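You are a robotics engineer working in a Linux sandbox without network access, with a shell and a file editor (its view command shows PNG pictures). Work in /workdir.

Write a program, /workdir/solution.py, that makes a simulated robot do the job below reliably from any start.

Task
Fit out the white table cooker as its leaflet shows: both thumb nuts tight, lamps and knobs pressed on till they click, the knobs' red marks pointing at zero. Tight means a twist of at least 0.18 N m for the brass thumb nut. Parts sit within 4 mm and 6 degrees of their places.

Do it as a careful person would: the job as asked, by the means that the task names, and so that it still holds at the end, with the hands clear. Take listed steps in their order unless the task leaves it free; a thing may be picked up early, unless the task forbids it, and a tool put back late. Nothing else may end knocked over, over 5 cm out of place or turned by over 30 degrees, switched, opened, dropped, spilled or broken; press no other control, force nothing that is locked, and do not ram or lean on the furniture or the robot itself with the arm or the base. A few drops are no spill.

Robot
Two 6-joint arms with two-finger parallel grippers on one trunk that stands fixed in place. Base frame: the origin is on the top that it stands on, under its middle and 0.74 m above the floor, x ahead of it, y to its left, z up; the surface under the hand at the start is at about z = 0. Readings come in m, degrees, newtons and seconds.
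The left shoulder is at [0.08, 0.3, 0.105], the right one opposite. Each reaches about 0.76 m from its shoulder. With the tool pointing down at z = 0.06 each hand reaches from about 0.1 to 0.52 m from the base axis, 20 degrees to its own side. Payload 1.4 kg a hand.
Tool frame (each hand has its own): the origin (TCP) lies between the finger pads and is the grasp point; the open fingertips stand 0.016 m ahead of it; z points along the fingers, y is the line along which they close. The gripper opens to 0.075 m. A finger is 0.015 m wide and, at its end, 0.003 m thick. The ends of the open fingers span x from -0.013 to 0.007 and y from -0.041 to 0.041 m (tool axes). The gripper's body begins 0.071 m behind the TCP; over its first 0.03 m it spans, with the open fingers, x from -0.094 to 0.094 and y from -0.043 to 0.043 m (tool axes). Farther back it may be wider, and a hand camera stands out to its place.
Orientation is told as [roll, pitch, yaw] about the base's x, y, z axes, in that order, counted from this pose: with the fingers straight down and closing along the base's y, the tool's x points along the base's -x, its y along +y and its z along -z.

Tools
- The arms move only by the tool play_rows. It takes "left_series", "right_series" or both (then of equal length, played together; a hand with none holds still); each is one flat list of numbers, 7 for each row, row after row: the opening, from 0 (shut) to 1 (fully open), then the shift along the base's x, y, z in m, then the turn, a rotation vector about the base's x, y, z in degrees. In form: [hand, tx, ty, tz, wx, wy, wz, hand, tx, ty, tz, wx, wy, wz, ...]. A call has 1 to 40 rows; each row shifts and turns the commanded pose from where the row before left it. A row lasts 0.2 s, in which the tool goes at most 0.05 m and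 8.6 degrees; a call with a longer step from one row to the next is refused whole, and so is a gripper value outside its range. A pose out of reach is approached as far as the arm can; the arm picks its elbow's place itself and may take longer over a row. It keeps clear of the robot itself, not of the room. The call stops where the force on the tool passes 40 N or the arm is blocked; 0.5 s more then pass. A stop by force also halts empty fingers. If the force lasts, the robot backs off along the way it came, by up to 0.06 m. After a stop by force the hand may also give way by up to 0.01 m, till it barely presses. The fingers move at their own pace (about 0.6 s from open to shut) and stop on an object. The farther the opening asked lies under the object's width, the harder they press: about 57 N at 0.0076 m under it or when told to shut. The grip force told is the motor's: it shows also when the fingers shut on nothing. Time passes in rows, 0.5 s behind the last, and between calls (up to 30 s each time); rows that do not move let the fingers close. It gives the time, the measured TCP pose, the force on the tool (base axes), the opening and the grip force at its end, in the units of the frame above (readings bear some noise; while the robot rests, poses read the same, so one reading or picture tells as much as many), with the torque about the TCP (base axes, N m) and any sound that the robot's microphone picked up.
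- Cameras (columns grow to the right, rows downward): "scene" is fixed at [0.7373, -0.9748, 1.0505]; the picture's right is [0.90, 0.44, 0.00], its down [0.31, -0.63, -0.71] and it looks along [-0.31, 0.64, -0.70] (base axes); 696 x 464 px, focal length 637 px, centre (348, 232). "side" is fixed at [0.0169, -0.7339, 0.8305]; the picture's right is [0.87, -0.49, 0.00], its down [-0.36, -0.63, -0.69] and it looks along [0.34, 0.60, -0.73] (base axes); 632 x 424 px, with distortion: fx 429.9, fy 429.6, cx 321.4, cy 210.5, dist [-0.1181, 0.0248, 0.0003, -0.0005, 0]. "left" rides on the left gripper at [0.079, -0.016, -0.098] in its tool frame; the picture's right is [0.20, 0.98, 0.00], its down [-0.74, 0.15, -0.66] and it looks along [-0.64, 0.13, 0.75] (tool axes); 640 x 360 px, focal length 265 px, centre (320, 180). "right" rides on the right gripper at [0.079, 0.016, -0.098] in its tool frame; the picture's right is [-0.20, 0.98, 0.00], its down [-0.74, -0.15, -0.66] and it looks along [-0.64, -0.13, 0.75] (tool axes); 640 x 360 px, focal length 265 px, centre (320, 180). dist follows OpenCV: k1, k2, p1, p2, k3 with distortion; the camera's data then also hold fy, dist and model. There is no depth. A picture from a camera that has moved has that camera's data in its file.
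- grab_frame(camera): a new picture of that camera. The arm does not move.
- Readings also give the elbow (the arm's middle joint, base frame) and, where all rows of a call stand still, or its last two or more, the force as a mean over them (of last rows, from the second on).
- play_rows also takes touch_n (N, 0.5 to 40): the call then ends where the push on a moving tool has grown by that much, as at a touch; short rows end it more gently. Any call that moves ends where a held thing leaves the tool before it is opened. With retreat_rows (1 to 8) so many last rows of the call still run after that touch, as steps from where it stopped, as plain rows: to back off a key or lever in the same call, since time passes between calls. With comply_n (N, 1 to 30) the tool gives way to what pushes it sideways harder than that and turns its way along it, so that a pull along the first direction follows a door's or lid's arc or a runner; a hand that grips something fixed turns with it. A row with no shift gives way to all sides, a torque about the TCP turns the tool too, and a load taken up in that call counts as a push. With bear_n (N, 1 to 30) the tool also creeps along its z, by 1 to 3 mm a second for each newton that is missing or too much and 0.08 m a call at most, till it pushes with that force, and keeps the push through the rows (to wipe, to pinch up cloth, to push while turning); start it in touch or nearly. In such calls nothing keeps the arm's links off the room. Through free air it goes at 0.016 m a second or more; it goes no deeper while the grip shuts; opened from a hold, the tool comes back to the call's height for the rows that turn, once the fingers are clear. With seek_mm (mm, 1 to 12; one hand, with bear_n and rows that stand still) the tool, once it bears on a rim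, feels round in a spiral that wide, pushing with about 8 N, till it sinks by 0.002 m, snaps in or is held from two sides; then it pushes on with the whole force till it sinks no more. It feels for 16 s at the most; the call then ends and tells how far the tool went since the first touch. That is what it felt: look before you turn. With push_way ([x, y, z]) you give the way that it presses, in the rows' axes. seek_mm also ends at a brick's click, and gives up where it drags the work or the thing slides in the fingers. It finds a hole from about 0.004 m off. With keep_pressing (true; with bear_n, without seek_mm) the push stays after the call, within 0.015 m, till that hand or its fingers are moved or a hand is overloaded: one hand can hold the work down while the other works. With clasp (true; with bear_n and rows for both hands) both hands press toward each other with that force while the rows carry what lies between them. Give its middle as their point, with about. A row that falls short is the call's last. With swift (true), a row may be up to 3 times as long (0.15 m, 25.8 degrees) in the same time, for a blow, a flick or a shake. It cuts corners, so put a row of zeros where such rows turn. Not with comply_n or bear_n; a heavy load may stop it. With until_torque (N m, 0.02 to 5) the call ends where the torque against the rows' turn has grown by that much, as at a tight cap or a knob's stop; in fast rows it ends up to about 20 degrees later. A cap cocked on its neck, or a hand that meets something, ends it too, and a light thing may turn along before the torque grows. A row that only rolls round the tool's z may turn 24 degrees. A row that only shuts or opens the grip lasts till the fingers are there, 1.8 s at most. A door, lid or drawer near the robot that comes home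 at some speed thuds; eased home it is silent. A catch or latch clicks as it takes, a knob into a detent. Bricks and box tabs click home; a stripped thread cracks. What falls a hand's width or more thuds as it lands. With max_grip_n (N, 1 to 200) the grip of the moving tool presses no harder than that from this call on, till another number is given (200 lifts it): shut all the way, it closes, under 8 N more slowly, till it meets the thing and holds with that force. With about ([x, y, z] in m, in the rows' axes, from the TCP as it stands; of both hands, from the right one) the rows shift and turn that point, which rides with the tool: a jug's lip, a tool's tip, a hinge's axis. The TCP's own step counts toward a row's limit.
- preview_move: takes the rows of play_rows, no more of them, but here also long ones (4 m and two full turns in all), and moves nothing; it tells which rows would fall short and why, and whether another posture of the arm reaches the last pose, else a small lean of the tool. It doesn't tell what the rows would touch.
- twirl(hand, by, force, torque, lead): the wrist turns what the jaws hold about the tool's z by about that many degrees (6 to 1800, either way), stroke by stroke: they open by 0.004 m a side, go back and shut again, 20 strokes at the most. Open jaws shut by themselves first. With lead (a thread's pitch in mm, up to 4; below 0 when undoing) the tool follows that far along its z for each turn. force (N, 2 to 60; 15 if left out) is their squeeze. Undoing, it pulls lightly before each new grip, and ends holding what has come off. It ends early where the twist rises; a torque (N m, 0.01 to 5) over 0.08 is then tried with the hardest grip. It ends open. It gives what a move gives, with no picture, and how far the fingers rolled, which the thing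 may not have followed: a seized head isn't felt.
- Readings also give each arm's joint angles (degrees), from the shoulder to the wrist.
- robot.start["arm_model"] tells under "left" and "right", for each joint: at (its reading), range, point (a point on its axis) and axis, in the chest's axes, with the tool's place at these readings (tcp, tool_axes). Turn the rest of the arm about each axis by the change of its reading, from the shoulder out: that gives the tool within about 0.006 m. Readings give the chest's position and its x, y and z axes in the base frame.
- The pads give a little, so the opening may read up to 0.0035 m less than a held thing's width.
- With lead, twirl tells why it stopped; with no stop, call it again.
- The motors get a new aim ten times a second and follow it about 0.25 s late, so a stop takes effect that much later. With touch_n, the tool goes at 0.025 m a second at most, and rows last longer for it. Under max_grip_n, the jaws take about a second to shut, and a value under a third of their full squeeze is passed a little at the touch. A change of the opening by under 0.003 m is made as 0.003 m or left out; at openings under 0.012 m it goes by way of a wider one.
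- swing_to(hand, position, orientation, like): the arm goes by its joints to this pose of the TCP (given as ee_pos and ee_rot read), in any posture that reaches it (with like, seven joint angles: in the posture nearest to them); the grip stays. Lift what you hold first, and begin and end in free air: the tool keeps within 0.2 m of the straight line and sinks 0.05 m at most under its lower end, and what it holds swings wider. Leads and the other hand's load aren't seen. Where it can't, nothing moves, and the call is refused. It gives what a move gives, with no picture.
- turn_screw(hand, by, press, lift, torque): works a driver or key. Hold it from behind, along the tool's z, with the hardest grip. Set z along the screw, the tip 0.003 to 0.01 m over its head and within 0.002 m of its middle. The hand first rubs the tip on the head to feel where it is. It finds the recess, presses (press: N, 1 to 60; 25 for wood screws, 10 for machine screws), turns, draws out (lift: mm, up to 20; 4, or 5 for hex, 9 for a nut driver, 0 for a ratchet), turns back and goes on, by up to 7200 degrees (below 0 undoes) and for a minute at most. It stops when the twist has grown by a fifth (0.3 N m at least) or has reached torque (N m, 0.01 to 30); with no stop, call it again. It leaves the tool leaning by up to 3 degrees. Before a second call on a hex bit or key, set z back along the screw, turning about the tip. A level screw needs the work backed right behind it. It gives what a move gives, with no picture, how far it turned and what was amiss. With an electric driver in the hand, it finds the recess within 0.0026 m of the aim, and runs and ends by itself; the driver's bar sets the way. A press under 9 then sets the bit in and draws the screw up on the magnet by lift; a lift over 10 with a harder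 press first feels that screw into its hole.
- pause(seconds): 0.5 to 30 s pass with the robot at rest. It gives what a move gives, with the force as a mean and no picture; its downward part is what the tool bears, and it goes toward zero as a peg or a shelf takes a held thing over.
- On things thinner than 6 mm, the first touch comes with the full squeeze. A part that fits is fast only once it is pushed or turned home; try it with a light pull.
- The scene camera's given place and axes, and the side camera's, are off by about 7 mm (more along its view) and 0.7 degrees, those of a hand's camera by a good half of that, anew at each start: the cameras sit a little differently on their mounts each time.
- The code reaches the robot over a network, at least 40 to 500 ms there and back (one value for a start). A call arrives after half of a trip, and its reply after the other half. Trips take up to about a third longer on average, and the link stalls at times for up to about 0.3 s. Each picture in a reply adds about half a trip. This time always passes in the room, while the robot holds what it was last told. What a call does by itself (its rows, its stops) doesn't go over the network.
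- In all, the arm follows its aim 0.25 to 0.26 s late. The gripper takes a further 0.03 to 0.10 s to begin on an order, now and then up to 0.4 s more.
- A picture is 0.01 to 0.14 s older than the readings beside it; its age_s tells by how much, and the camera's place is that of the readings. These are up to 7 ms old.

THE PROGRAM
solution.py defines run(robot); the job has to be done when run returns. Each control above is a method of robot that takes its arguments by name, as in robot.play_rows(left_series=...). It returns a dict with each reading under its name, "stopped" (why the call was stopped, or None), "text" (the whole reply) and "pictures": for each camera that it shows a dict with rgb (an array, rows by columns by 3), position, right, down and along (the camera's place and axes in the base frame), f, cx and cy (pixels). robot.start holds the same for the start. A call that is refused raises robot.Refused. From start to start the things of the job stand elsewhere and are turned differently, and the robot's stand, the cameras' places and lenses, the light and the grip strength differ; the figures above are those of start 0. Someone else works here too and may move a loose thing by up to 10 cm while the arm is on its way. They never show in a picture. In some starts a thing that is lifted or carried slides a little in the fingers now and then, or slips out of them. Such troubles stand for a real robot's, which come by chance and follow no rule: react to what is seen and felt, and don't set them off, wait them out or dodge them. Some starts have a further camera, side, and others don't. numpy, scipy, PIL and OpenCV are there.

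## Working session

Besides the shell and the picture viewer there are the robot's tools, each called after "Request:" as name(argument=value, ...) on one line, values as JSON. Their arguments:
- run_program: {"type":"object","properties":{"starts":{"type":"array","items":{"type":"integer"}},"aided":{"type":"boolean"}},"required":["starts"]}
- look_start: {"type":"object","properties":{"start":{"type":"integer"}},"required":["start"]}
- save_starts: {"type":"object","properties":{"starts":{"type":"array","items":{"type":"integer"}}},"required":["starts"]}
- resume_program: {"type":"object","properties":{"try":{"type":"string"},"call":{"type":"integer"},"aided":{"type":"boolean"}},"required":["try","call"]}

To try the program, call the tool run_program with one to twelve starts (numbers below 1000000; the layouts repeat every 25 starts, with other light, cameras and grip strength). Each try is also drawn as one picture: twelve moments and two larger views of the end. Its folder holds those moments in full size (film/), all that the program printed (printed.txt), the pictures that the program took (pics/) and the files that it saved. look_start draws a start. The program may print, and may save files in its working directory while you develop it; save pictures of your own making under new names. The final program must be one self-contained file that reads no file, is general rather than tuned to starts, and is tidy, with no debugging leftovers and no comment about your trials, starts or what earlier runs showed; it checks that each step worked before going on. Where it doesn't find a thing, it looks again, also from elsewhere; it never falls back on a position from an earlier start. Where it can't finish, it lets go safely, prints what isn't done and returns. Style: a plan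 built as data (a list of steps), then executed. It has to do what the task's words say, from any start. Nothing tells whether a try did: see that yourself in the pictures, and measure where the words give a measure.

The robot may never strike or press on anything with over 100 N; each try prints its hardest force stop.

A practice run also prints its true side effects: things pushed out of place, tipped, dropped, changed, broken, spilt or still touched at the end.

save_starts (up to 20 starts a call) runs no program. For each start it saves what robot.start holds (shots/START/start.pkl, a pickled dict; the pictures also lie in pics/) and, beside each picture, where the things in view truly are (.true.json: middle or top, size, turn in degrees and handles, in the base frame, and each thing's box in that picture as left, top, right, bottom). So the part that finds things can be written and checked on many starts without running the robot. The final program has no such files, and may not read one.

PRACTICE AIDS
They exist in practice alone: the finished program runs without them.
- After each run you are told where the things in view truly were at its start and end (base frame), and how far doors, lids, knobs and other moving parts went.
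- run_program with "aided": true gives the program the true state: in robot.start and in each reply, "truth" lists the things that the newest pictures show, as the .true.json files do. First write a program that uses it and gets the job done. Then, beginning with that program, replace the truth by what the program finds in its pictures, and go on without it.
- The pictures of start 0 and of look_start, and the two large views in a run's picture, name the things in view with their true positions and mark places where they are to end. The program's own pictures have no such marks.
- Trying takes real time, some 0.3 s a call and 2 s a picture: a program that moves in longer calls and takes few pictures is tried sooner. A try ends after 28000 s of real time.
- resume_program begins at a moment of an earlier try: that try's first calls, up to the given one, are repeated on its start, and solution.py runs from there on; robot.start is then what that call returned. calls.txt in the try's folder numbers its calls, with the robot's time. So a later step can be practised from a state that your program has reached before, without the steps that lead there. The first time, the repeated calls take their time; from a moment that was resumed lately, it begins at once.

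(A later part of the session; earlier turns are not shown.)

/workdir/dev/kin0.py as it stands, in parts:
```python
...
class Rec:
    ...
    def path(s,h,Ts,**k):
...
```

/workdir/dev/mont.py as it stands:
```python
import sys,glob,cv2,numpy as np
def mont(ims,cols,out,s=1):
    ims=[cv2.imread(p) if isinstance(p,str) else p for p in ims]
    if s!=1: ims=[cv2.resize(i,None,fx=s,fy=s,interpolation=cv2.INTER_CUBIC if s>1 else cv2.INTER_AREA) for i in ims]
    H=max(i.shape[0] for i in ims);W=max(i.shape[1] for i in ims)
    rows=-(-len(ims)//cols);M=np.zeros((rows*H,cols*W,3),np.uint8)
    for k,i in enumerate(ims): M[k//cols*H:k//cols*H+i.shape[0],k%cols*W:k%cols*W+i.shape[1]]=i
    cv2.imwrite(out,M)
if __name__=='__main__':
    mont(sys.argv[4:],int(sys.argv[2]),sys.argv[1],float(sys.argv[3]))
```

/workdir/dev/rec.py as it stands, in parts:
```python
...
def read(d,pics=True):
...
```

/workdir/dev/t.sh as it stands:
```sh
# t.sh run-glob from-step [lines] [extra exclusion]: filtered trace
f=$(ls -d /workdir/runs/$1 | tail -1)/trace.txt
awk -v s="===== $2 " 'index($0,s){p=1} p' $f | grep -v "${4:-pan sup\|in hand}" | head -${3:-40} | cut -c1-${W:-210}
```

```bash
cd /workdir; W=190 sh dev/t.sh 028_start142 12 140 'pan sup\|marks\|track'; grep -n "CHECK left element" -B2 runs/028_start142/trace.txt | cut -c1-200
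```

```text
 454 ===== 12 fit left element try 1 t 851 real 1654
 454 plan element ['-9.00 right', '1.50 left'] tilt 0
 458 grip off [-2.1 -2.2 -0.5 | 0.3 0.1 0.2]
 460 grip off [2.5 -0.4 -0.4 | 0.4 0.2 0.0]
 462 grip off [1.1 2.6 -14.0 | -0.8 0.5 -0.3]
 463 TROUBLE the fingers do not get down round the element 
 463 ===== 12 fit left element try 2 t 869 real 1678
 463 plan element ['-9.00 right', '1.50 left'] tilt 1
 466 grip off [0.9 -0.5 -0.3 | 0.1 0.0 -0.0]
 467 width 13.0 of 14.0 force 51 [1.2 0.3 -0.5 | -0.1 0.2 -0.4]
 469 in hand 1 [-8.3 0.2 0.2 | -0.2 -0.0 -4.9]
 469 goal quality 1.5
 471 in hand 1 [-3.2 0.1 0.3 | -0.4 -3.4 -0.6]
 473 dab 0 hover [ 0.4 -1.4  8.2] aim [0. 0.] landed [-2.8  0.5 -6.5] [ 0.9  1.2 -0. ] [-0.7, 0.3, -3.2]
 475 in hand 1 [-7.1 0.4 0.0 | 0.2 -1.0 -6.2]
 475 seen [0.7 -2.2 3.8 | 0.4 3.1 5.9] high 9.6 early 0 
 477 dab 1 hover [ 0.3 -0.4  6.6] aim [-0.75  0.25] landed [-1.2  1.6 -4.4] [0.5 0.9 0.2] [0.5, -0.3, -1.8]
 479 in hand 1 [-9.3 -0.2 -0.2 | 0.4 1.9 -7.6]
 479 seen [-2.2 -1.8 6.9 | 0.5 2.6 0.7] high 11.8 early 0 
 481 dab 2 hover [ 1.1 -0.5  5.9] aim [0.75 0.75] landed [-0.8  0.1 -1.4] [ 0.2  0.3 -0.1] [0.3, 0.4, 1.8]
 482 in hand 1 [-1.5 0.1 -1.0 | 0.3 -2.0 -0.6]
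 482 seen [-5.8 5.2 9.9 | -1.9 -3.1 -6.5] high 15.1 early 0 
 484 dab 3 hover [ 1.2  0.5 10. ] aim [0. 0.] landed [ 1.5 -0.6  3.8] [-0.8 -0.1  0.2] [-1.1, 2.5, 2.3]
 486 dab 4 hover [ 1.4 -0.4  6.2] aim [-0.5   0.25] landed [-4.4  2.  -5.2] [ 0.1  2.5 -0.3] [-2.2, 0.8, -1.2]
 488 in hand 1 [-6.5 0.1 -0.7 | 0.6 0.1 -6.2]
 488 seen [-2.4 -1.0 4.7 | -0.1 2.3 5.9] high 8.9 early 0 
 490 dab 5 hover [3.3 1.9 8.2] aim [1.   0.75] landed [-0.3  1.  -3.9] [-0.4  1.4  0.1] [-1.3, 1.2, -1.7]
 492 in hand 1 [-5.7 0.1 -0.7 | 0.5 0.7 -4.1]
 492 seen [-2.6 1.2 7.1 | -0.4 0.5 -1.8] high 8.0 early 0 
 494 dab 6 hover [3.6 0.6 7.2] aim [ 1.25 -0.25] landed [ 0.2  0.9 -7.7] [0.2 1.3 0.4] [-0.2, 0.4, -2.4]
 496 in hand 1 [-5.4 0.0 -0.1 | 0.1 0.5 -3.1]
 496 seen [0.6 -0.7 0.6 | 0.0 -0.6 -1.0] high 1.4 early 0 IN
 499 CHECK left element [1.9 0.1 0.2 | -0.3 -0.1 1.7]
 499 ===== 13 fit control panel try 1 t 920 real 1787
 499 plan control panel ['0.79 right', '0.79 left'] tilt 15
 503 grip off [1.3 -0.4 0.3 | -0.0 0.1 -0.1]
 504 width 55.5 of 56.0 force 50 [1.3 -0.3 0.4 | -0.2 -0.0 -0.2]
 506 in hand 1 [-0.4 -0.4 -0.1 | -1.7 -0.3 0.9]
 506 goal quality 1.03
 508 in hand 1 [-0.5 -0.4 0.0 | -1.6 -0.3 0.9]
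 512 dab 0 hover [-2.6  0.3  8.2] aim [0. 0.] landed [-1.9  1.3 -9.8] [-0.5 -0.1  0. ] [-0.4, 0.3, -1.4]
 514 in hand 1 [0.2 -0.3 -1.0 | -0.5 -0.3 0.5]
 514 seen [-1.7 1.0 0.5 | 0.1 -1.5 0.0] high 1.6 early 0 IN
 517 CHECK control panel [-0.5 -0.1 0.0 | -0.3 -0.1 -0.2]
 517 ===== 14 fit right thumb nut try 1 t 949 real 1836
 517 plan thumb nut ['-9.00 right', '0.15 left', '0.80 left'] tilt 0
 521 grip off [-0.7 -0.7 0.6 | 0.2 -0.2 -0.0]
 522 width 23.5 of 26.0 force 30 [-0.5 -0.1 1.2 | 0.2 -0.1 0.2]
 524 in hand 1 [-0.8 0.1 -0.5 | 0.1 0.9 -0.4]
 524 goal quality -9.0
 524 stopover [np.float64(0.945331026914324), np.float64(2.8088116486730064)] [0.174 0.142 0.   ]
 529 plan thumb nut ['1.53 right', '0.28 left'] tilt 0
 533 grip off [-2.9 0.5 -6.1 | -0.3 -0.2 -0.0]
 535 grip off [-1.5 1.1 -5.3 | -0.5 0.1 0.1]
 537 TROUBLE the right arm was stopped: stopped in row 3 (right hand): the force on the tool passed its limit at 40 N (the readings are from after the stop); the commanded pose is now the me
 537 ===== 14 fit right thumb nut try 2 t 998 real 1906
 537 plan thumb nut ['-9.00 right', '0.15 left', '0.80 left'] tilt 0
 543 grip off [-1.3 1.7 0.1 | 0.0 -0.4 0.6]
 544 width 24.8 of 26.0 force 29 [-0.6 1.4 2.1 | -0.0 -0.1 0.5]
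 546 in hand 1 [-0.3 0.1 -0.0 | -0.0 0.9 -0.8]
 546 goal quality -9.0
 546 stopover [np.float64(0.8668929871073021), np.float64(2.7597371542691933)] [0.166 0.206 0.   ]
 551 plan thumb nut ['1.36 right', '0.28 left'] tilt 7
 555 grip off [5.4 0.4 -3.7 | -0.1 0.7 -0.2]
 557 grip off [1.1 1.1 -7.3 | -0.6 -0.2 -0.0]
 559 grip off [3.7 1.1 -5.1 | -0.1 0.7 0.1]
 560 TROUBLE the fingers do not get down round the thumb nut 
 560 ===== 14 fit right thumb nut try 3 t 1050 real 1978
 560 plan thumb nut ['0.98 right', '0.03 left'] tilt 0
 563 grip off [0.9 -2.1 -3.7 | -0.0 -0.0 -0.1]
 565 grip off [-0.1 3.7 -5.4 | -0.6 -0.0 0.1]
 567 grip off [0.4 2.3 -5.2 | -0.3 -0.1 -0.0]
 568 TROUBLE the fingers do not get down round the thumb nut 
 568 ===== 14 fit right thumb nut try 4 t 1061 real 1997
 568 plan thumb nut ['0.82 right', '0.03 left'] tilt 7
 571 grip off [0.2 -0.2 -7.6 | -0.2 0.2 0.0]
 573 grip off [0.9 1.7 -8.0 | -0.7 0.1 0.0]
 575 grip off [2.9 2.5 -6.3 | -1.2 0.9 -0.1]
 576 TROUBLE the fingers do not get down round the thumb nut 
 576 ===== 14 fit right thumb nut try 5 t 1073 real 2017
 576 plan thumb nut ['1.00 right', '0.03 left'] tilt 0
 579 grip off [1.3 -0.7 -6.2 | 0.1 0.5 -0.4]
 581 grip off [-0.8 1.1 -7.5 | -0.3 -0.4 -0.2]
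 583 TROUBLE the right arm was stopped: stopped in row 4 (right hand): the force on the tool passed its limit at 40 N (the readings are from after the stop); the commanded pose is now the me
 583 ===== 14 fit right thumb nut try 6 t 1084 real 2036
 583 plan thumb nut ['0.77 right', '0.03 left'] tilt 22
 588 grip off [-0.8 0.4 -3.5 | 0.4 0.2 -0.3]
 590 grip off [-1.8 -1.8 -2.0 | 0.3 -0.4 -0.1]
 591 width 23.2 of 26.0 force 30 [-2.8 -1.8 -2.0 | 0.6 -0.5 -0.3]
 593 in hand 1 [-0.3 -0.1 0.3 | 0.3 -1.3 -0.1]
 593 goal quality 1.19
 595 BIAS RESET [ -53.86   -25.764   27.593    4.618  -44.876 -178.221]
 596 in hand 1 [-0.3 -0.6 0.3 | 0.6 -2.0 -2.3]
 597 TROUBLE the right arm was stopped: stopped in row 30 (right hand): the force on the tool passed its limit at 40 N (the readings are from after the stop); the commanded pose is now the m
 597 ===== 14 fit right thumb nut try 7 t 1110 real 2080
 598 goal quality 1.21
 601 in hand 1 [-1.2 -0.6 0.9 | 0.6 -10.5 -2.3]
 603 dab 0 hover [1.5 0.6 5. ] aim [0. 0.] landed [-2.4 -0.1 -7.1] [-0.5  0.8  0. ] [-1.5, -0.7, 2.5]
 605 in hand 1 [-1.3 -0.4 0.1 | 0.5 -3.6 -1.7]
 605 seen [0.5 -0.8 4.1 | 6.7 0.8 -0.4] high 5.6 early 0 
 607 dab 1 hover [-0.7 -1.   5.8] aim [0.  0.5] landed [-1.2 -0.4 -5.4] [ 0.2  0.8 -0.2] [-0.2, -0.6, 1.3]
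 609 in hand 1 [-1.2 -0.3 0.5 | 0.3 -5.0 -2.1]
 609 seen [-2.5 0.4 3.7 | -1.4 -0.1 0.3] high 4.0 early 0 IN
 612 CHECK right thumb nut None
 618 CHECK right thumb nut None
 618 CHECK right thumb nut None
 618 CHECK right thumb nut None
 624 inspect thumb nut None ['#174', '#175', '#176']
 636 rescan [ 0.459 -0.14 ] missing [] ['#177', '#178', '#179', '#180', '#181', '#182']
 636 TROUBLE the thumb nut was not where it had been 
 636 ===== 14 fit right thumb nut try 8 t 1172 real 2172
 642 inspect thumb nut (np.float64(0.38), '[0.9 0.2 3.0 | 3.4 1.7 -4.3]', array([ 1.   ,  0.022, -0.   ])) ['#183', '#184', '#185']
 642 plan thumb nut ['-9.00 right', '-9.00 left', '0.80 right', '0.64 left'] tilt 30
 645 grip off [2.2 -1.1 1.8 | 0.3 -0.0 -0.5]
 647 grip off [-0.2 -0.0 1.1 | 0.0 0.0 0.2]
 648 width 23.5 of 26.0 force 30 [0.7 -0.8 1.8 | 0.3 -0.1 -0.0]
 650 in hand 1 [0.2 -0.3 0.6 | 0.4 -3.4 0.4]
 650 goal quality -10.78
 650 stopover [np.float64(1.0), np.float64(3.0)] [ 0.302 -0.318  0.007]
 655 plan thumb nut ['1.75 right', '-8.75 left'] tilt 0
 658 grip off [-0.6 -0.7 1.5 | 0.2 0.1 -0.1]
 659 width 23.5 of 26.0 force 28 [0.0 -0.2 1.9 | 0.0 0.1 -0.1]
 661 in hand 1 [-0.7 -0.1 0.3 | 0.2 1.6 -0.0]
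 661 goal quality 1.5
 663 in hand 1 [-0.6 -0.0 0.3 | 0.2 2.0 0.2]
 665 dab 0 hover [ 1.2 -1.5  5.4] aim [0. 0.] landed [-0.7 -1.2 -0.4] [0.  0.6 0.2] [-1.2, -0.4, 2.2]
 666 in hand 1 [-0.5 0.0 0.2 | 0.1 1.9 0.1]
 666 seen [-1.8 -1.4 8.0 | 0.1 0.7 0.2] high 8.2 early 0 
 668 dab 1 hover [-1.6 -2.1  5.9] aim [0. 0.] landed [-0.3  0.2 -7.7] [ 0.5  1.1 -0.1] [-0.7, -0.5, -1.8]
 670 in hand 1 [-0.4 0.2 -0.0 | -0.2 3.0 -0.7]
 670 seen [2.0 2.0 3.0 | 0.5 0.4 0.9] high 3.2 early 0 IN
 673 CHECK right thumb nut [1.5 0.4 1.1 | 0.0 0.0 0.6]
 673 ===== 15 run down right thumb nut try 1 t 1239 real 2288
 676 straddle right 245 tilt 0 [1.7 -0.1 1.5 | 0.2 -0.2 0.0]
 678 stroke 0 [0.0, 0.01, 0.02] [1.9, -0.1, 1.4] grip 12.3 [-0.1 1.2 -1.4 | 0.4 -0.2 0.6]
 682 STOP stopped in row 32 (right hand): the torque grew by the amount asked; the commanded pose is now the measured one [0.03, 0.04, -0.04] 0.0238
 684 ===== 16 tighten right thumb nut try 1 t 1282 real 2391
 688 straddle right 245 tilt 0 [0.2 1.0 3.1 | 0.4 -0.1 0.0]
 690 twist [-1.6 -0.1 -0.5 | -0.0 0.3 -3.4] [0.01, -0.06, 0.05] 0.023
 691 twist [-1.1 -0.5 -0.6 | -0.1 0.3 -7.9] [0.0, -0.2, 0.01] 0.023
504- 499 pan sup 0.74 n 195 [0.3 0.9 0.6 | -0.1 -0.1 0.1]
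505- 499 track element sup 0.77/0.76 n 197 mean 3.0 merit 1.04 moved [1.9 0.1 0.2 | -0.3 -0.1 1.7] #147
506: 499 CHECK left element [1.9 0.1 0.2 | -0.3 -0.1 1.7]
--
1291-1341 pan sup 0.85 n 145 [-0.2 0.5 0.2 | 0.2 0.1 0.1]
1292-1341 track element sup 0.26/0.19 n 266 mean 1.4 merit 0.40 moved [1.5 0.0 -0.0 | -0.0 -0.1 0.2] #286
1293:1341 CHECK left element [1.5 0.0 -0.0 | -0.0 -0.1 0.2]
--
1295-1341 pan sup 0.85 n 141 [0.1 0.5 -0.2 | 0.0 0.1 0.0]
1296-1341 track element sup 0.21/0.22 n 178 mean 1.4 merit 0.34 moved [-0.3 0.0 0.0 | 0.0 0.0 3.3] #287
1297:1341 CHECK left element None
1298-1341 pan sup 0.75 n 208 [-0.1 -0.2 0.8 | -0.1 0.1 0.0]
1299-1341 track element sup 0.20/0.22 n 194 mean 2.0 merit 0.39 moved [0.1 0.1 -0.0 | -0.0 0.0 -0.8] #288
1300:1341 CHECK left element None
```

View /workdir/runs/028_start142/film.png

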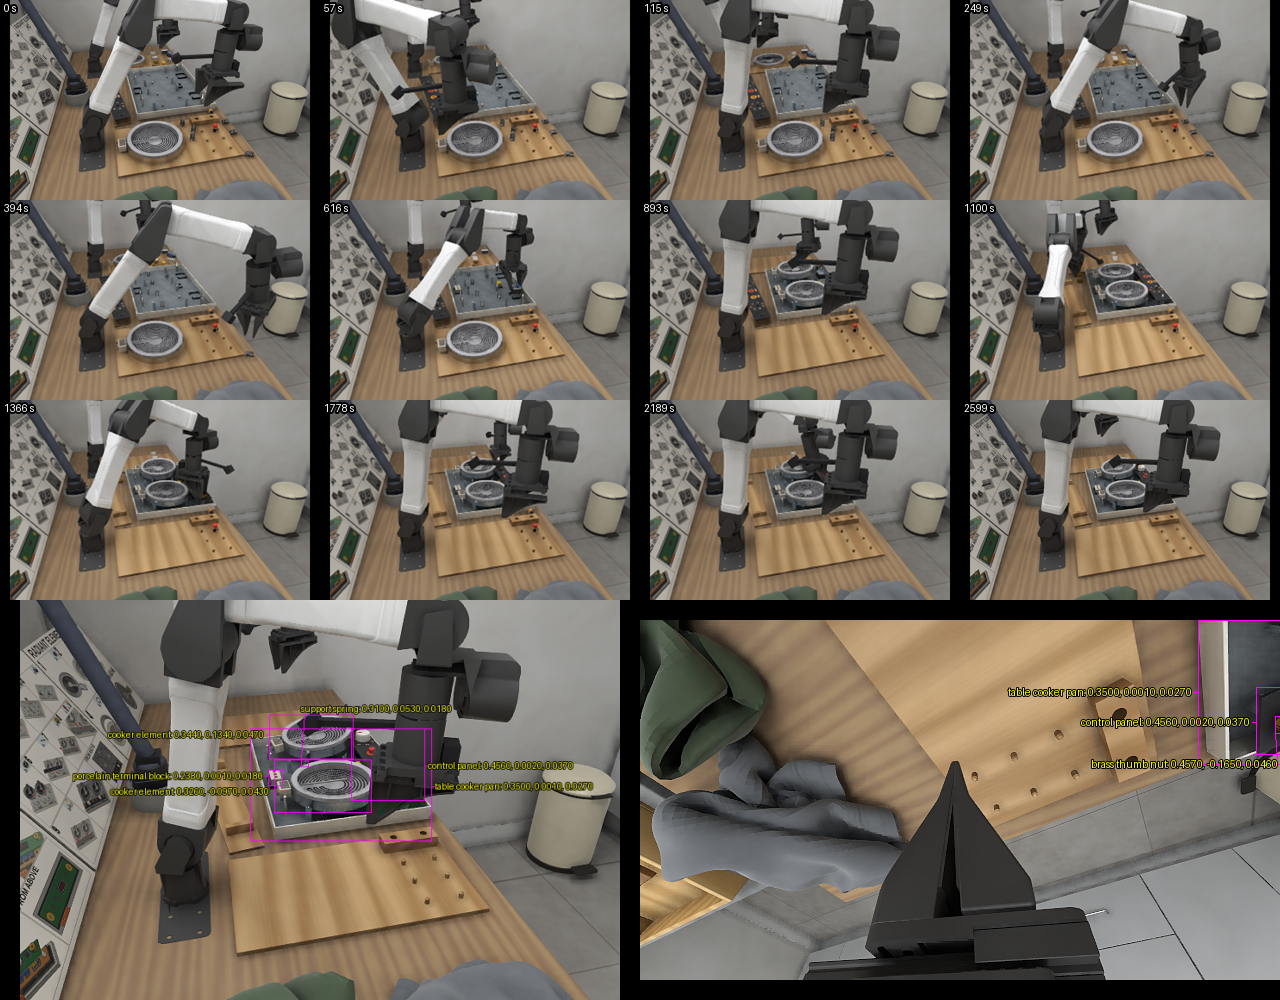

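```bash
cd /workdir; sed -n 525,600p runs/028_start142/calls.txt | tr '\n' ';'; echo; cat dev/rec.py dev/r6.py dev/p.py; python3 dev/p.py 028_start142 3 1 528 532 550 554 593 596
```

```text
525 974.9 s play_rows;526 976.2 s play_rows;527 977.4 s play_rows;528 978.7 s play_rows;529 978.9 s grab_frame;530 986.2 s play_rows;531 991.1 s play_rows;532 991.3 s grab_frame;533 992.9 s play_rows;534 994.2 s play_rows;535 995.6 s play_rows;536 996.9 s play_rows;537 998.3 s play_rows;538 1002.6 s play_rows;539 1003.5 s swing_to;540 1008.4 s play_rows;541 1010.5 s play_rows;542 1010.8 s grab_frame;543 1012.3 s play_rows;544 1013.6 s play_rows;545 1015.0 s play_rows;546 1015.2 s grab_frame;547 1023.4 s play_rows;548 1024.7 s play_rows;549 1026.1 s play_rows;550 1027.4 s play_rows;551 1027.6 s grab_frame;552 1035.2 s play_rows;553 1040.7 s play_rows;554 1040.9 s grab_frame;555 1042.7 s play_rows;556 1044.0 s play_rows;557 1045.3 s play_rows;558 1046.7 s play_rows;559 1048.2 s play_rows;560 1049.5 s play_rows;561 1052.5 s play_rows;562 1052.7 s grab_frame;563 1054.4 s play_rows;564 1055.8 s play_rows;565 1057.1 s play_rows;566 1058.4 s play_rows;567 1059.7 s play_rows;568 1061.1 s play_rows;569 1064.0 s play_rows;570 1064.3 s grab_frame;571 1065.8 s play_rows;572 1067.2 s play_rows;573 1068.7 s play_rows;574 1070.0 s play_rows;575 1071.4 s play_rows;576 1072.7 s play_rows;577 1076.8 s play_rows;578 1077.0 s grab_frame;579 1078.6 s play_rows;580 1079.9 s play_rows;581 1081.4 s play_rows;582 1082.8 s play_rows;583 1084.3 s play_rows;584 1086.2 s play_rows;585 1087.1 s swing_to;586 1092.9 s play_rows;587 1093.1 s grab_frame;588 1094.7 s play_rows;589 1096.0 s play_rows;590 1097.5 s play_rows;591 1098.9 s play_rows;592 1099.8 s play_rows;593 1100.0 s grab_frame;594 1101.4 s play_rows;595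 1102.4 s play_rows;596 1102.6 s grab_frame;597 1109.6 s play_rows;598 1110.5 s play_rows;599 1111.6 s swing_to;600 1115.7 s play_rows;
# logging wrapper round the robot (development only)
import pickle,cv2,numpy as np,time
class Log:
    def __init__(s,robot,path='log.pkl'):
        s._r=robot;s.start=robot.start;s.Refused=robot.Refused;s._f=open(path,'wb');s.n=0;s._put('start',{},robot.start)
    def _put(s,n,k,r):
        r=dict(r)
        if 'pictures' in r: r['pictures']={c:{**p,'rgb':cv2.imencode('.png',np.asarray(p['rgb']),[cv2.IMWRITE_PNG_COMPRESSION,1])[1]} for c,p in r['pictures'].items()}
        pickle.dump((n,k,r),s._f);s._f.flush()
    def note(s,**k): s._put('note',k,{})
    def __getattr__(s,n):
        def f(**k):
            try: r=getattr(s._r,n)(**k)
            except s.Refused as e: s._put(n,k,{'refused':str(e)});raise
            s.n+=1;s._put(n,k,r);return r
        return f
def read(d,pics=True):
    out=[]
    with open(d+'/log.pkl','rb') as f:
        while True:
            try: n,k,r=pickle.load(f)
            except Exception: break
            if pics:
                for p in r.get('pictures',{}).values(): p['rgb']=cv2.imdecode(p['rgb'],1)
            out.append((n,k,r))
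    return out
# joint log between two checkpoints: run a b hand [first count]
from lib import *
d=glob.glob('runs/'+sys.argv[1])[0];A,B=(pickle.load(open(d+'/ck_%s.pkl'%k,'rb'))[0] for k in sys.argv[2:4]);h=int(sys.argv[4])
L=B.hands[h].log[len(A.hands[h].log):];a,n=map(int,sys.argv[5:7])
f=lambda v,p='%5.2f':' '.join(p%x for x in v)
for i,(q,miss,bias,sense,heed,last,move) in list(enumerate(L))[a:a+n]:
    print(i,'miss',f(miss/DEG),'| bias',f(bias/DEG),'| s',f(sense,'%4.1f'),'| mv',f(move/DEG,'%5.1f'),'| h %.1f'%(heed/DEG),'q3 %.0f'%(q[3]/DEG))
# full pictures of a run by call number: run cols scale calls...
import sys,glob; sys.path.insert(0,'/workdir/dev')
from mont import mont
import cv2,numpy as np,rec
d=glob.glob('/workdir/runs/'+sys.argv[1])[0];L=[e for e in rec.read(d,False) if 'refused' not in e[2]];F=[]
for n in map(int,sys.argv[4:]):
    p=list(L[n][2]['pictures'].values())[0];i=cv2.imdecode(p['rgb'],1)[...,::-1]
    i=np.ascontiguousarray((255*(i/255.)**.65).astype(np.uint8));F.append('/tmp/p%d.png'%n);cv2.imwrite(F[-1],i)
mont(F,int(sys.argv[2]),'/workdir/v/a.png',float(sys.argv[3]))Traceback (most recent call last):
  File "/workdir/dev/p.py", line 7, in <module>
    p=list(L[n][2]['pictures'].values())[0];i=cv2.imdecode(p['rgb'],1)[...,::-1]
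      ~~~~~~~~~~~~~~~~~~~~~~~~~~~~~~~~~~^^^
IndexError: list index out of range
```

View /workdir/v/a.png

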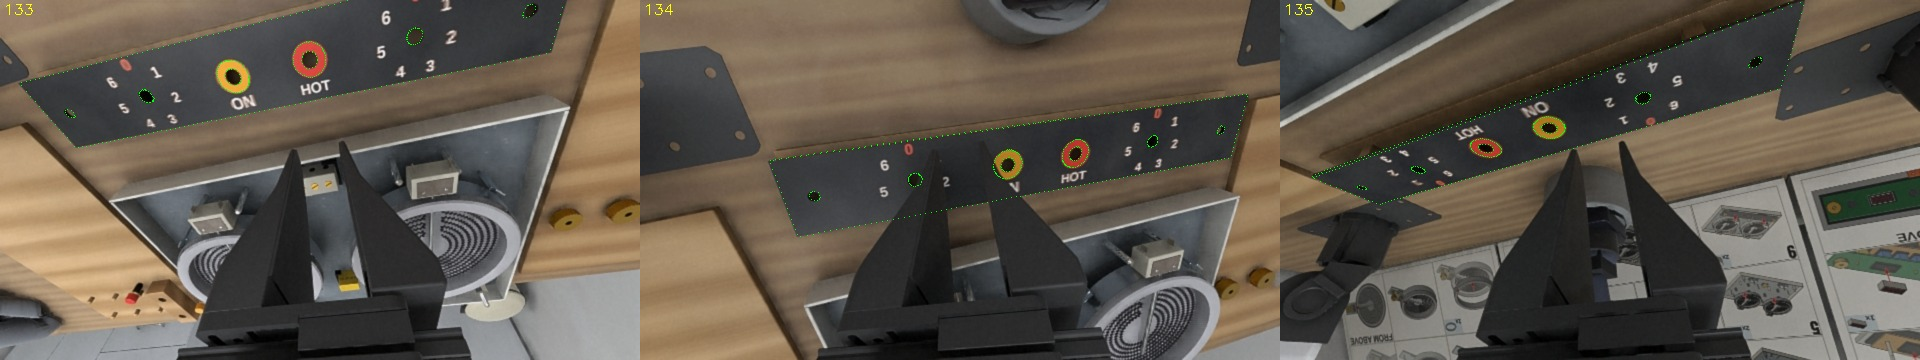

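```bash
cd /workdir; python3 dev/p.py 028_start142 3 1 529 532 551 554 593 596; python3 - <<'E'
import sys; sys.path.insert(0,'dev')
import rec,numpy as np
L=[e for e in rec.read('runs/028_start142',False) if 'refused' not in e[2]]
for n in (533,535,536,537,555,557,583,591,592,594,595,597,598):
    a,k,r=L[n]
    print(n,a,len(k.get('right_series',[]))//7,r['right_ee_pos'],r['right_joint angles'],r['right_contact_force'],r['stopped'])
for n in (594,595): print(L[n][2]['text'][:700]); print(np.array(L[n][1]['right_series']).reshape(-1,7).round(3))
E
```

```text
533 play_rows 3 [0.162, 0.1422, 0.0291] [71.2, 40.5, 0.0, 71.7, 62.8, 88.8, 76.6] [0.0, 0.0, 4.3] None
535 play_rows 3 [0.1605, 0.143, 0.0284] [71.2, 40.5, 0.0, 72.1, 62.3, 88.4, 76.8] [-0.3, -1.7, 3.7] None
536 play_rows 3 [0.1631, 0.1401, 0.0495] [70.8, 40.2, 0.0, 67.6, 67.9, 88.5, 76.5] [-0.3, 0.8, -1.4] None
537 play_rows 3 [0.1629, 0.1457, 0.0311] [71.2, 41.0, 0.0, 70.6, 63.1, 88.7, 76.6] [-0.1, 0.7, 0.4] stopped in row 3 (right hand): the force on the tool passed its limit at 40 N (the readings are from after the stop); the commanded pose is now the measured one
555 play_rows 4 [0.151, 0.209, 0.0335] [72.3, 48.4, 0.0, 59.7, 64.4, 81.0, 108.2] [0.0, 1.6, 4.3] None
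557 play_rows 3 [0.1554, 0.2068, 0.0365] [72.1, 47.8, 0.0, 59.9, 64.8, 81.9, 108.3] [-0.5, 0.4, 6.4] None
583 play_rows 4 [0.1609, 0.1393, 0.0313] [72.4, 45.4, 0.0, 62.4, 67.6, 88.7, 47.8] [0.1, -0.2, -0.2] stopped in row 4 (right hand): the force on the tool passed its limit at 40 N (the readings are from after the stop); the commanded pose is now the measured one
591 play_rows 1 [0.1482, 0.2153, 0.0289] [77.2, 56.1, 0.0, 43.4, 71.5, 66.0, -81.7] [0.4, 3.2, -1.1] None
592 play_rows 3 [0.149, 0.215, 0.0285] [77.1, 56.0, 0.0, 43.8, 71.4, 66.0, -81.7] [-0.2, -1.1, 0.8] None
594 play_rows 40 [0.1491, 0.2151, 0.0287] [77.1, 56.0, 0.0, 43.7, 71.3, 66.0, -81.7] [-0.7, -0.5, -0.7] None
595 play_rows 2 [0.1491, 0.2152, 0.0287] [77.1, 56.0, 0.0, 43.7, 71.3, 66.0, -81.7] [-0.1, -0.4, 0.7] None
597 play_rows 40 [0.3042, 0.0361, 0.1676] [44.6, 32.1, 0.0, 55.7, 82.3, 76.2, 41.5] [-0.5, 1.5, 1.8] stopped in row 30 (right hand): the force on the tool passed its limit at 40 N (the readings are from after the stop); the commanded pose is now the measured one
598 play_rows 1 [0.3024, 0.0358, 0.1692] [44.7, 31.8, 0.0, 55.7, 82.5, 76.2, 41.4] [0.3, -0.2, 0.2] None
t: 1101.4
left_ee_pos: [0.3138, 0.3918, 0.1556]
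left_ee_rot: [0.1, -2.8, 19.8]
left_contact_force: [0.0, -0.1, -0.2]
left_moment: [-0.03, -0.01, 0.01]
left_grip_width: 0.0315
left_grip_force: 0.0
left_joint angles: [-19.9, 6.9, 0.0, 89.9, 80.4, 90.1, -0.1]
left_elbow: [0.1089, 0.3182, 0.367]
right_ee_pos: [0.1491, 0.2151, 0.0287]
right_ee_rot: [-6.0, -24.9, 162.1]
right_contact_force: [-0.7, -0.5, -0.7]
right_moment: [0.03, -0.02, -0.04]
right_grip_width: 0.0232
right_grip_force: 30.2
right_joint angles: [77.1, 56.0, 0.0, 43.7, 71.3, 66.0, -81.7]
right_elbow: [0.1129, -0.0671, 0.253]
right hand out of reach, approached as far as the arm can: row 1 (row 1: the arm would meet the other arm; sh
[[ 0.000e+00  0.000e+00 -1.000e-03 -1.400e-02 -2.900e-02  1.400e-02
  -1.240e-01]
 [ 0.000e+00  5.000e-03 -0.000e+00  4.100e-02  2.336e+00 -9.310e-01
  -1.487e+00]
 [ 0.000e+00  1.300e-02 -1.200e-02 -4.000e-03 -2.925e+00  4.010e-01
  -5.960e+00]
 [ 0.000e+00  1.300e-02 -9.000e-03 -0.000e+00 -2.106e+00  2.010e-01
  -5.938e+00]
 [ 0.000e+00  1.300e-02 -1.000e-02  0.000e+00 -1.956e+00  1.890e-01
  -5.989e+00]
 [ 0.000e+00  1.200e-02 -1.000e-02  3.000e-03 -1.636e+00  1.230e-01
  -6.088e+00]
 [ 0.000e+00  1.200e-02 -1.000e-02  4.000e-03 -1.392e+00  8.700e-02
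  -6.148e+00]
 [ 0.000e+00  1.100e-02 -1.000e-02  8.000e-03 -8.540e-01 -5.000e-02
  -6.246e+00]
 [ 0.000e+00  1.000e-02 -1.000e-02  2.000e-03 -1.476e+00  2.660e-01
  -6.123e+00]
 [ 0.000e+00  1.000e-02 -1.000e-02  2.000e-03 -1.386e+00  2.540e-01
  -6.144e+00]
 [ 0.000e+00  9.000e-03 -1.000e-02  1.000e-03 -1.361e+00  2.650e-01
  -6.148e+00]
 [ 0.000e+00  9.000e-03 -1.000e-02 -1.000e-03 -1.478e+00  3.350e-01
  -6.117e+00]
 [ 0.000e+00  8.000e-03 -1.000e-02 -1.000e-03 -1.419e+00  3.010e-01
  -6.132e+00]
 [ 0.000e+00  8.000e-03 -9.000e-03 -2.000e-03 -1.478e+00  3.240e-01
  -6.116e+00]
 [ 0.000e+00  7.000e-03 -9.000e-03 -3.000e-03 -1.593e+00  3.690e-01
  -6.081e+00]
 [ 0.000e+00  7.000e-03 -9.000e-03 -1.000e-03 -1.269e+00  1.310e-01
  -6.171e+00]
 [ 0.000e+00  7.000e-03 -9.000e-03 -0.000e+00 -1.145e+00  3.000e-02
  -6.196e+00]
 [ 0.000e+00  7.000e-03 -9.000e-03  2.000e-03 -8.770e-01 -1.690e-01
  -6.239e+00]
 [ 0.000e+00  7.000e-03 -9.000e-03  2.000e-03 -8.010e-01 -2.270e-01
  -6.247e+00]
 [ 0.000e+00  7.000e-03 -9.000e-03  2.000e-03 -7.400e-01 -2.800e-01
  -6.253e+00]
 [ 0.000e+00  7.000e-03 -9.000e-03  1.000e-03 -7.490e-01 -2.830e-01
  -6.251e+00]
 [ 0.000e+00  7.000e-03 -9.000e-03  0.000e+00 -7.340e-01 -3.170e-01
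  -6.250e+00]
 [ 0.000e+00  7.000e-03 -9.000e-03  1.000e-03 -6.430e-01 -4.250e-01
  -6.254e+00]
 [ 0.000e+00  7.000e-03 -9.000e-03  1.000e-03 -5.800e-01 -5.110e-01
  -6.254e+00]
 [ 0.000e+00  7.000e-03 -9.000e-03  1.000e-03 -5.100e-01 -6.080e-01
  -6.252e+00]
 [ 0.000e+00  7.000e-03 -9.000e-03  1.000e-03 -4.640e-01 -6.860e-01
  -6.247e+00]
 [ 0.000e+00  7.000e-03 -9.000e-03  1.000e-03 -4.280e-01 -7.600e-01
  -6.241e+00]
 [ 0.000e+00  7.000e-03 -9.000e-03  1.000e-03 -3.970e-01 -8.360e-01
  -6.233e+00]
 [ 0.000e+00  7.000e-03 -9.000e-03  1.000e-03 -3.690e-01 -9.150e-01
  -6.224e+00]
 [ 0.000e+00  7.000e-03 -1.000e-02  1.000e-03 -3.460e-01 -9.950e-01
  -6.212e+00]
 [ 0.000e+00  7.000e-03 -1.000e-02  1.000e-03 -3.280e-01 -1.077e+00
  -6.200e+00]
 [ 0.000e+00  7.000e-03 -1.000e-02  1.000e-03 -3.140e-01 -1.160e+00
  -6.185e+00]
 [ 0.000e+00  7.000e-03 -1.100e-02  1.000e-03 -3.040e-01 -1.246e+00
  -6.169e+00]
 [ 0.000e+00  7.000e-03 -1.100e-02  1.000e-03 -2.990e-01 -1.332e+00
  -6.151e+00]
 [ 0.000e+00  7.000e-03 -1.100e-02  1.000e-03 -2.990e-01 -1.419e+00
  -6.131e+00]
 [ 0.000e+00  6.000e-03 -1.200e-02  1.000e-03 -3.040e-01 -1.507e+00
  -6.109e+00]
 [ 0.000e+00  6.000e-03 -1.200e-02  1.000e-03 -3.140e-01 -1.596e+00
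  -6.087e+00]
 [ 0.000e+00  6.000e-03 -1.200e-02  1.000e-03 -2.120e-01 -1.895e+00
  -6.064e+00]
 [ 0.000e+00  5.000e-03 -1.100e-02  1.000e-03 -1.400e-01 -1.765e+00
  -5.138e+00]
 [ 0.000e+00  3.000e-03 -9.000e-03  1.000e-03 -4.260e-01 -6.050e-01
  -3.612e+00]]
t: 1102.4
left_ee_pos: [0.3138, 0.3918, 0.1556]
left_ee_rot: [0.1, -2.8, 19.8]
left_contact_force: [-0.2, -0.1, 0.9]
left_moment: [0.01, 0.02, -0.03]
left_grip_width: 0.0315
left_grip_force: 0.1
left_joint angles: [-19.9, 6.9, 0.0, 89.9, 80.4, 90.1, -0.1]
left_elbow: [0.1089, 0.3182, 0.367]
right_ee_pos: [0.1491, 0.2152, 0.0287]
right_ee_rot: [-6.0, -24.9, 162.1]
right_contact_force: [-0.1, -0.4, 0.7]
right_moment: [-0.01, 0.01, 0.01]
right_grip_width: 0.0232
right_grip_force: 30.2
right_joint angles: [77.1, 56.0, 0.0, 43.7, 71.3, 66.0, -81.7]
right_elbow: [0.1129, -0.0671, 0.253]
right hand out of reach, approached as far as the arm can: row 1 (row 1: the arm would meet the other arm; short
[[ 0.     0.003  0.001 -0.011  0.266 -0.725 -0.201]
 [ 0.    -0.    -0.    -0.004  0.    -0.     0.   ]]
```

View /workdir/v/a.png

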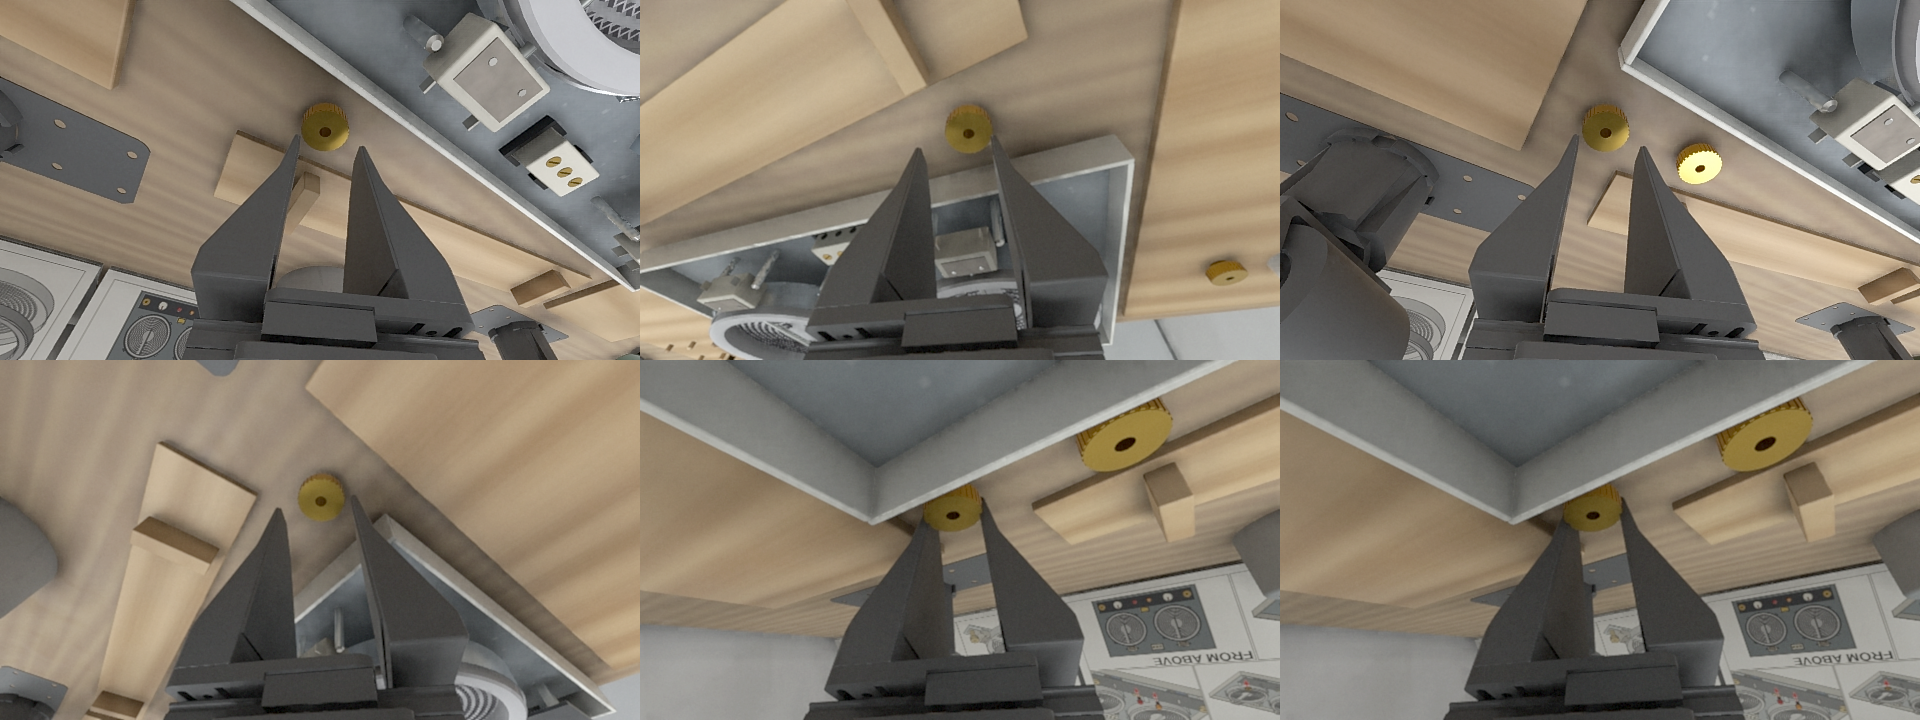

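```bash
cd /workdir; export OMP_NUM_THREADS=1; cat > dev/r12.py <<'E'
import sys,glob,re,collections; sys.path.insert(0,'/workdir/dev')
import rec,numpy as np
C=collections.Counter()
for d in sorted(glob.glob('runs/%s_start*'%sys.argv[1])):
    L=[e for e in rec.read(d,False)];n=-1;out=[]
    for a,k,r in L:
        if 'refused' in r: out.append('%d REFUSED %s %s'%(n,a,r['refused'][:100]));continue
        n+=1
        for l in r.get('text','').split('\n'):
            if 'out of reach' in l:
                h='left' if l.startswith('left') else 'right'
                why=set(re.findall(r'row \d+: ([^;)]*)',l));sh=re.findall(r'short by ([^;)]*)',l)
                out.append('%d %s %s %s %s'%(n,h,r[h+'_ee_pos'],why,l[-90:]))
    print(d,len(out));print('\n'.join('    '+o[:260] for o in out[:int(sys.argv[2])]))
E
python3 dev/r12.py '02[458]' 4 | grep -v '^$'
```

```text
runs/024_start109 0
runs/024_start110 0
runs/024_start111 0
runs/024_start112 0
runs/024_start113 0
runs/024_start114 0
runs/024_start115 0
runs/024_start116 1
    778 left [0.4518, 0.0987, 0.067] {'joint 4 at its end (1 is at the shoulder'} row 2 (row 2: joint 4 at its end (1 is at the shoulder); short by 0.011 m and 1.0 degrees)
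runs/024_start117 0
runs/024_start118 0
runs/025_start119 0
runs/025_start120 0
runs/025_start121 0
runs/025_start122 0
runs/025_start123 0
runs/025_start124 0
runs/025_start126 0
runs/025_start129 0
runs/025_start130 0
runs/025_start143 0
runs/028_start131 0
runs/028_start132 0
runs/028_start133 0
runs/028_start134 0
runs/028_start135 0
runs/028_start136 0
runs/028_start137 0
runs/028_start138 0
runs/028_start142 3
    592 right [0.149, 0.215, 0.0285] {'the arm would meet the other arm'} arm can: row 1 (row 1: the arm would meet the other arm; short by 0.004 m and 1.0 degrees)
    594 right [0.1491, 0.2151, 0.0287] {'the arm would meet the other arm'} arm can: row 1 (row 1: the arm would meet the other arm; short by 0.013 m and 0.0 degrees)
    595 right [0.1491, 0.2152, 0.0287] {'the arm would meet the other arm'} arm can: row 1 (row 1: the arm would meet the other arm; short by 0.011 m and 1.0 degrees)
runs/028_start146 0
```

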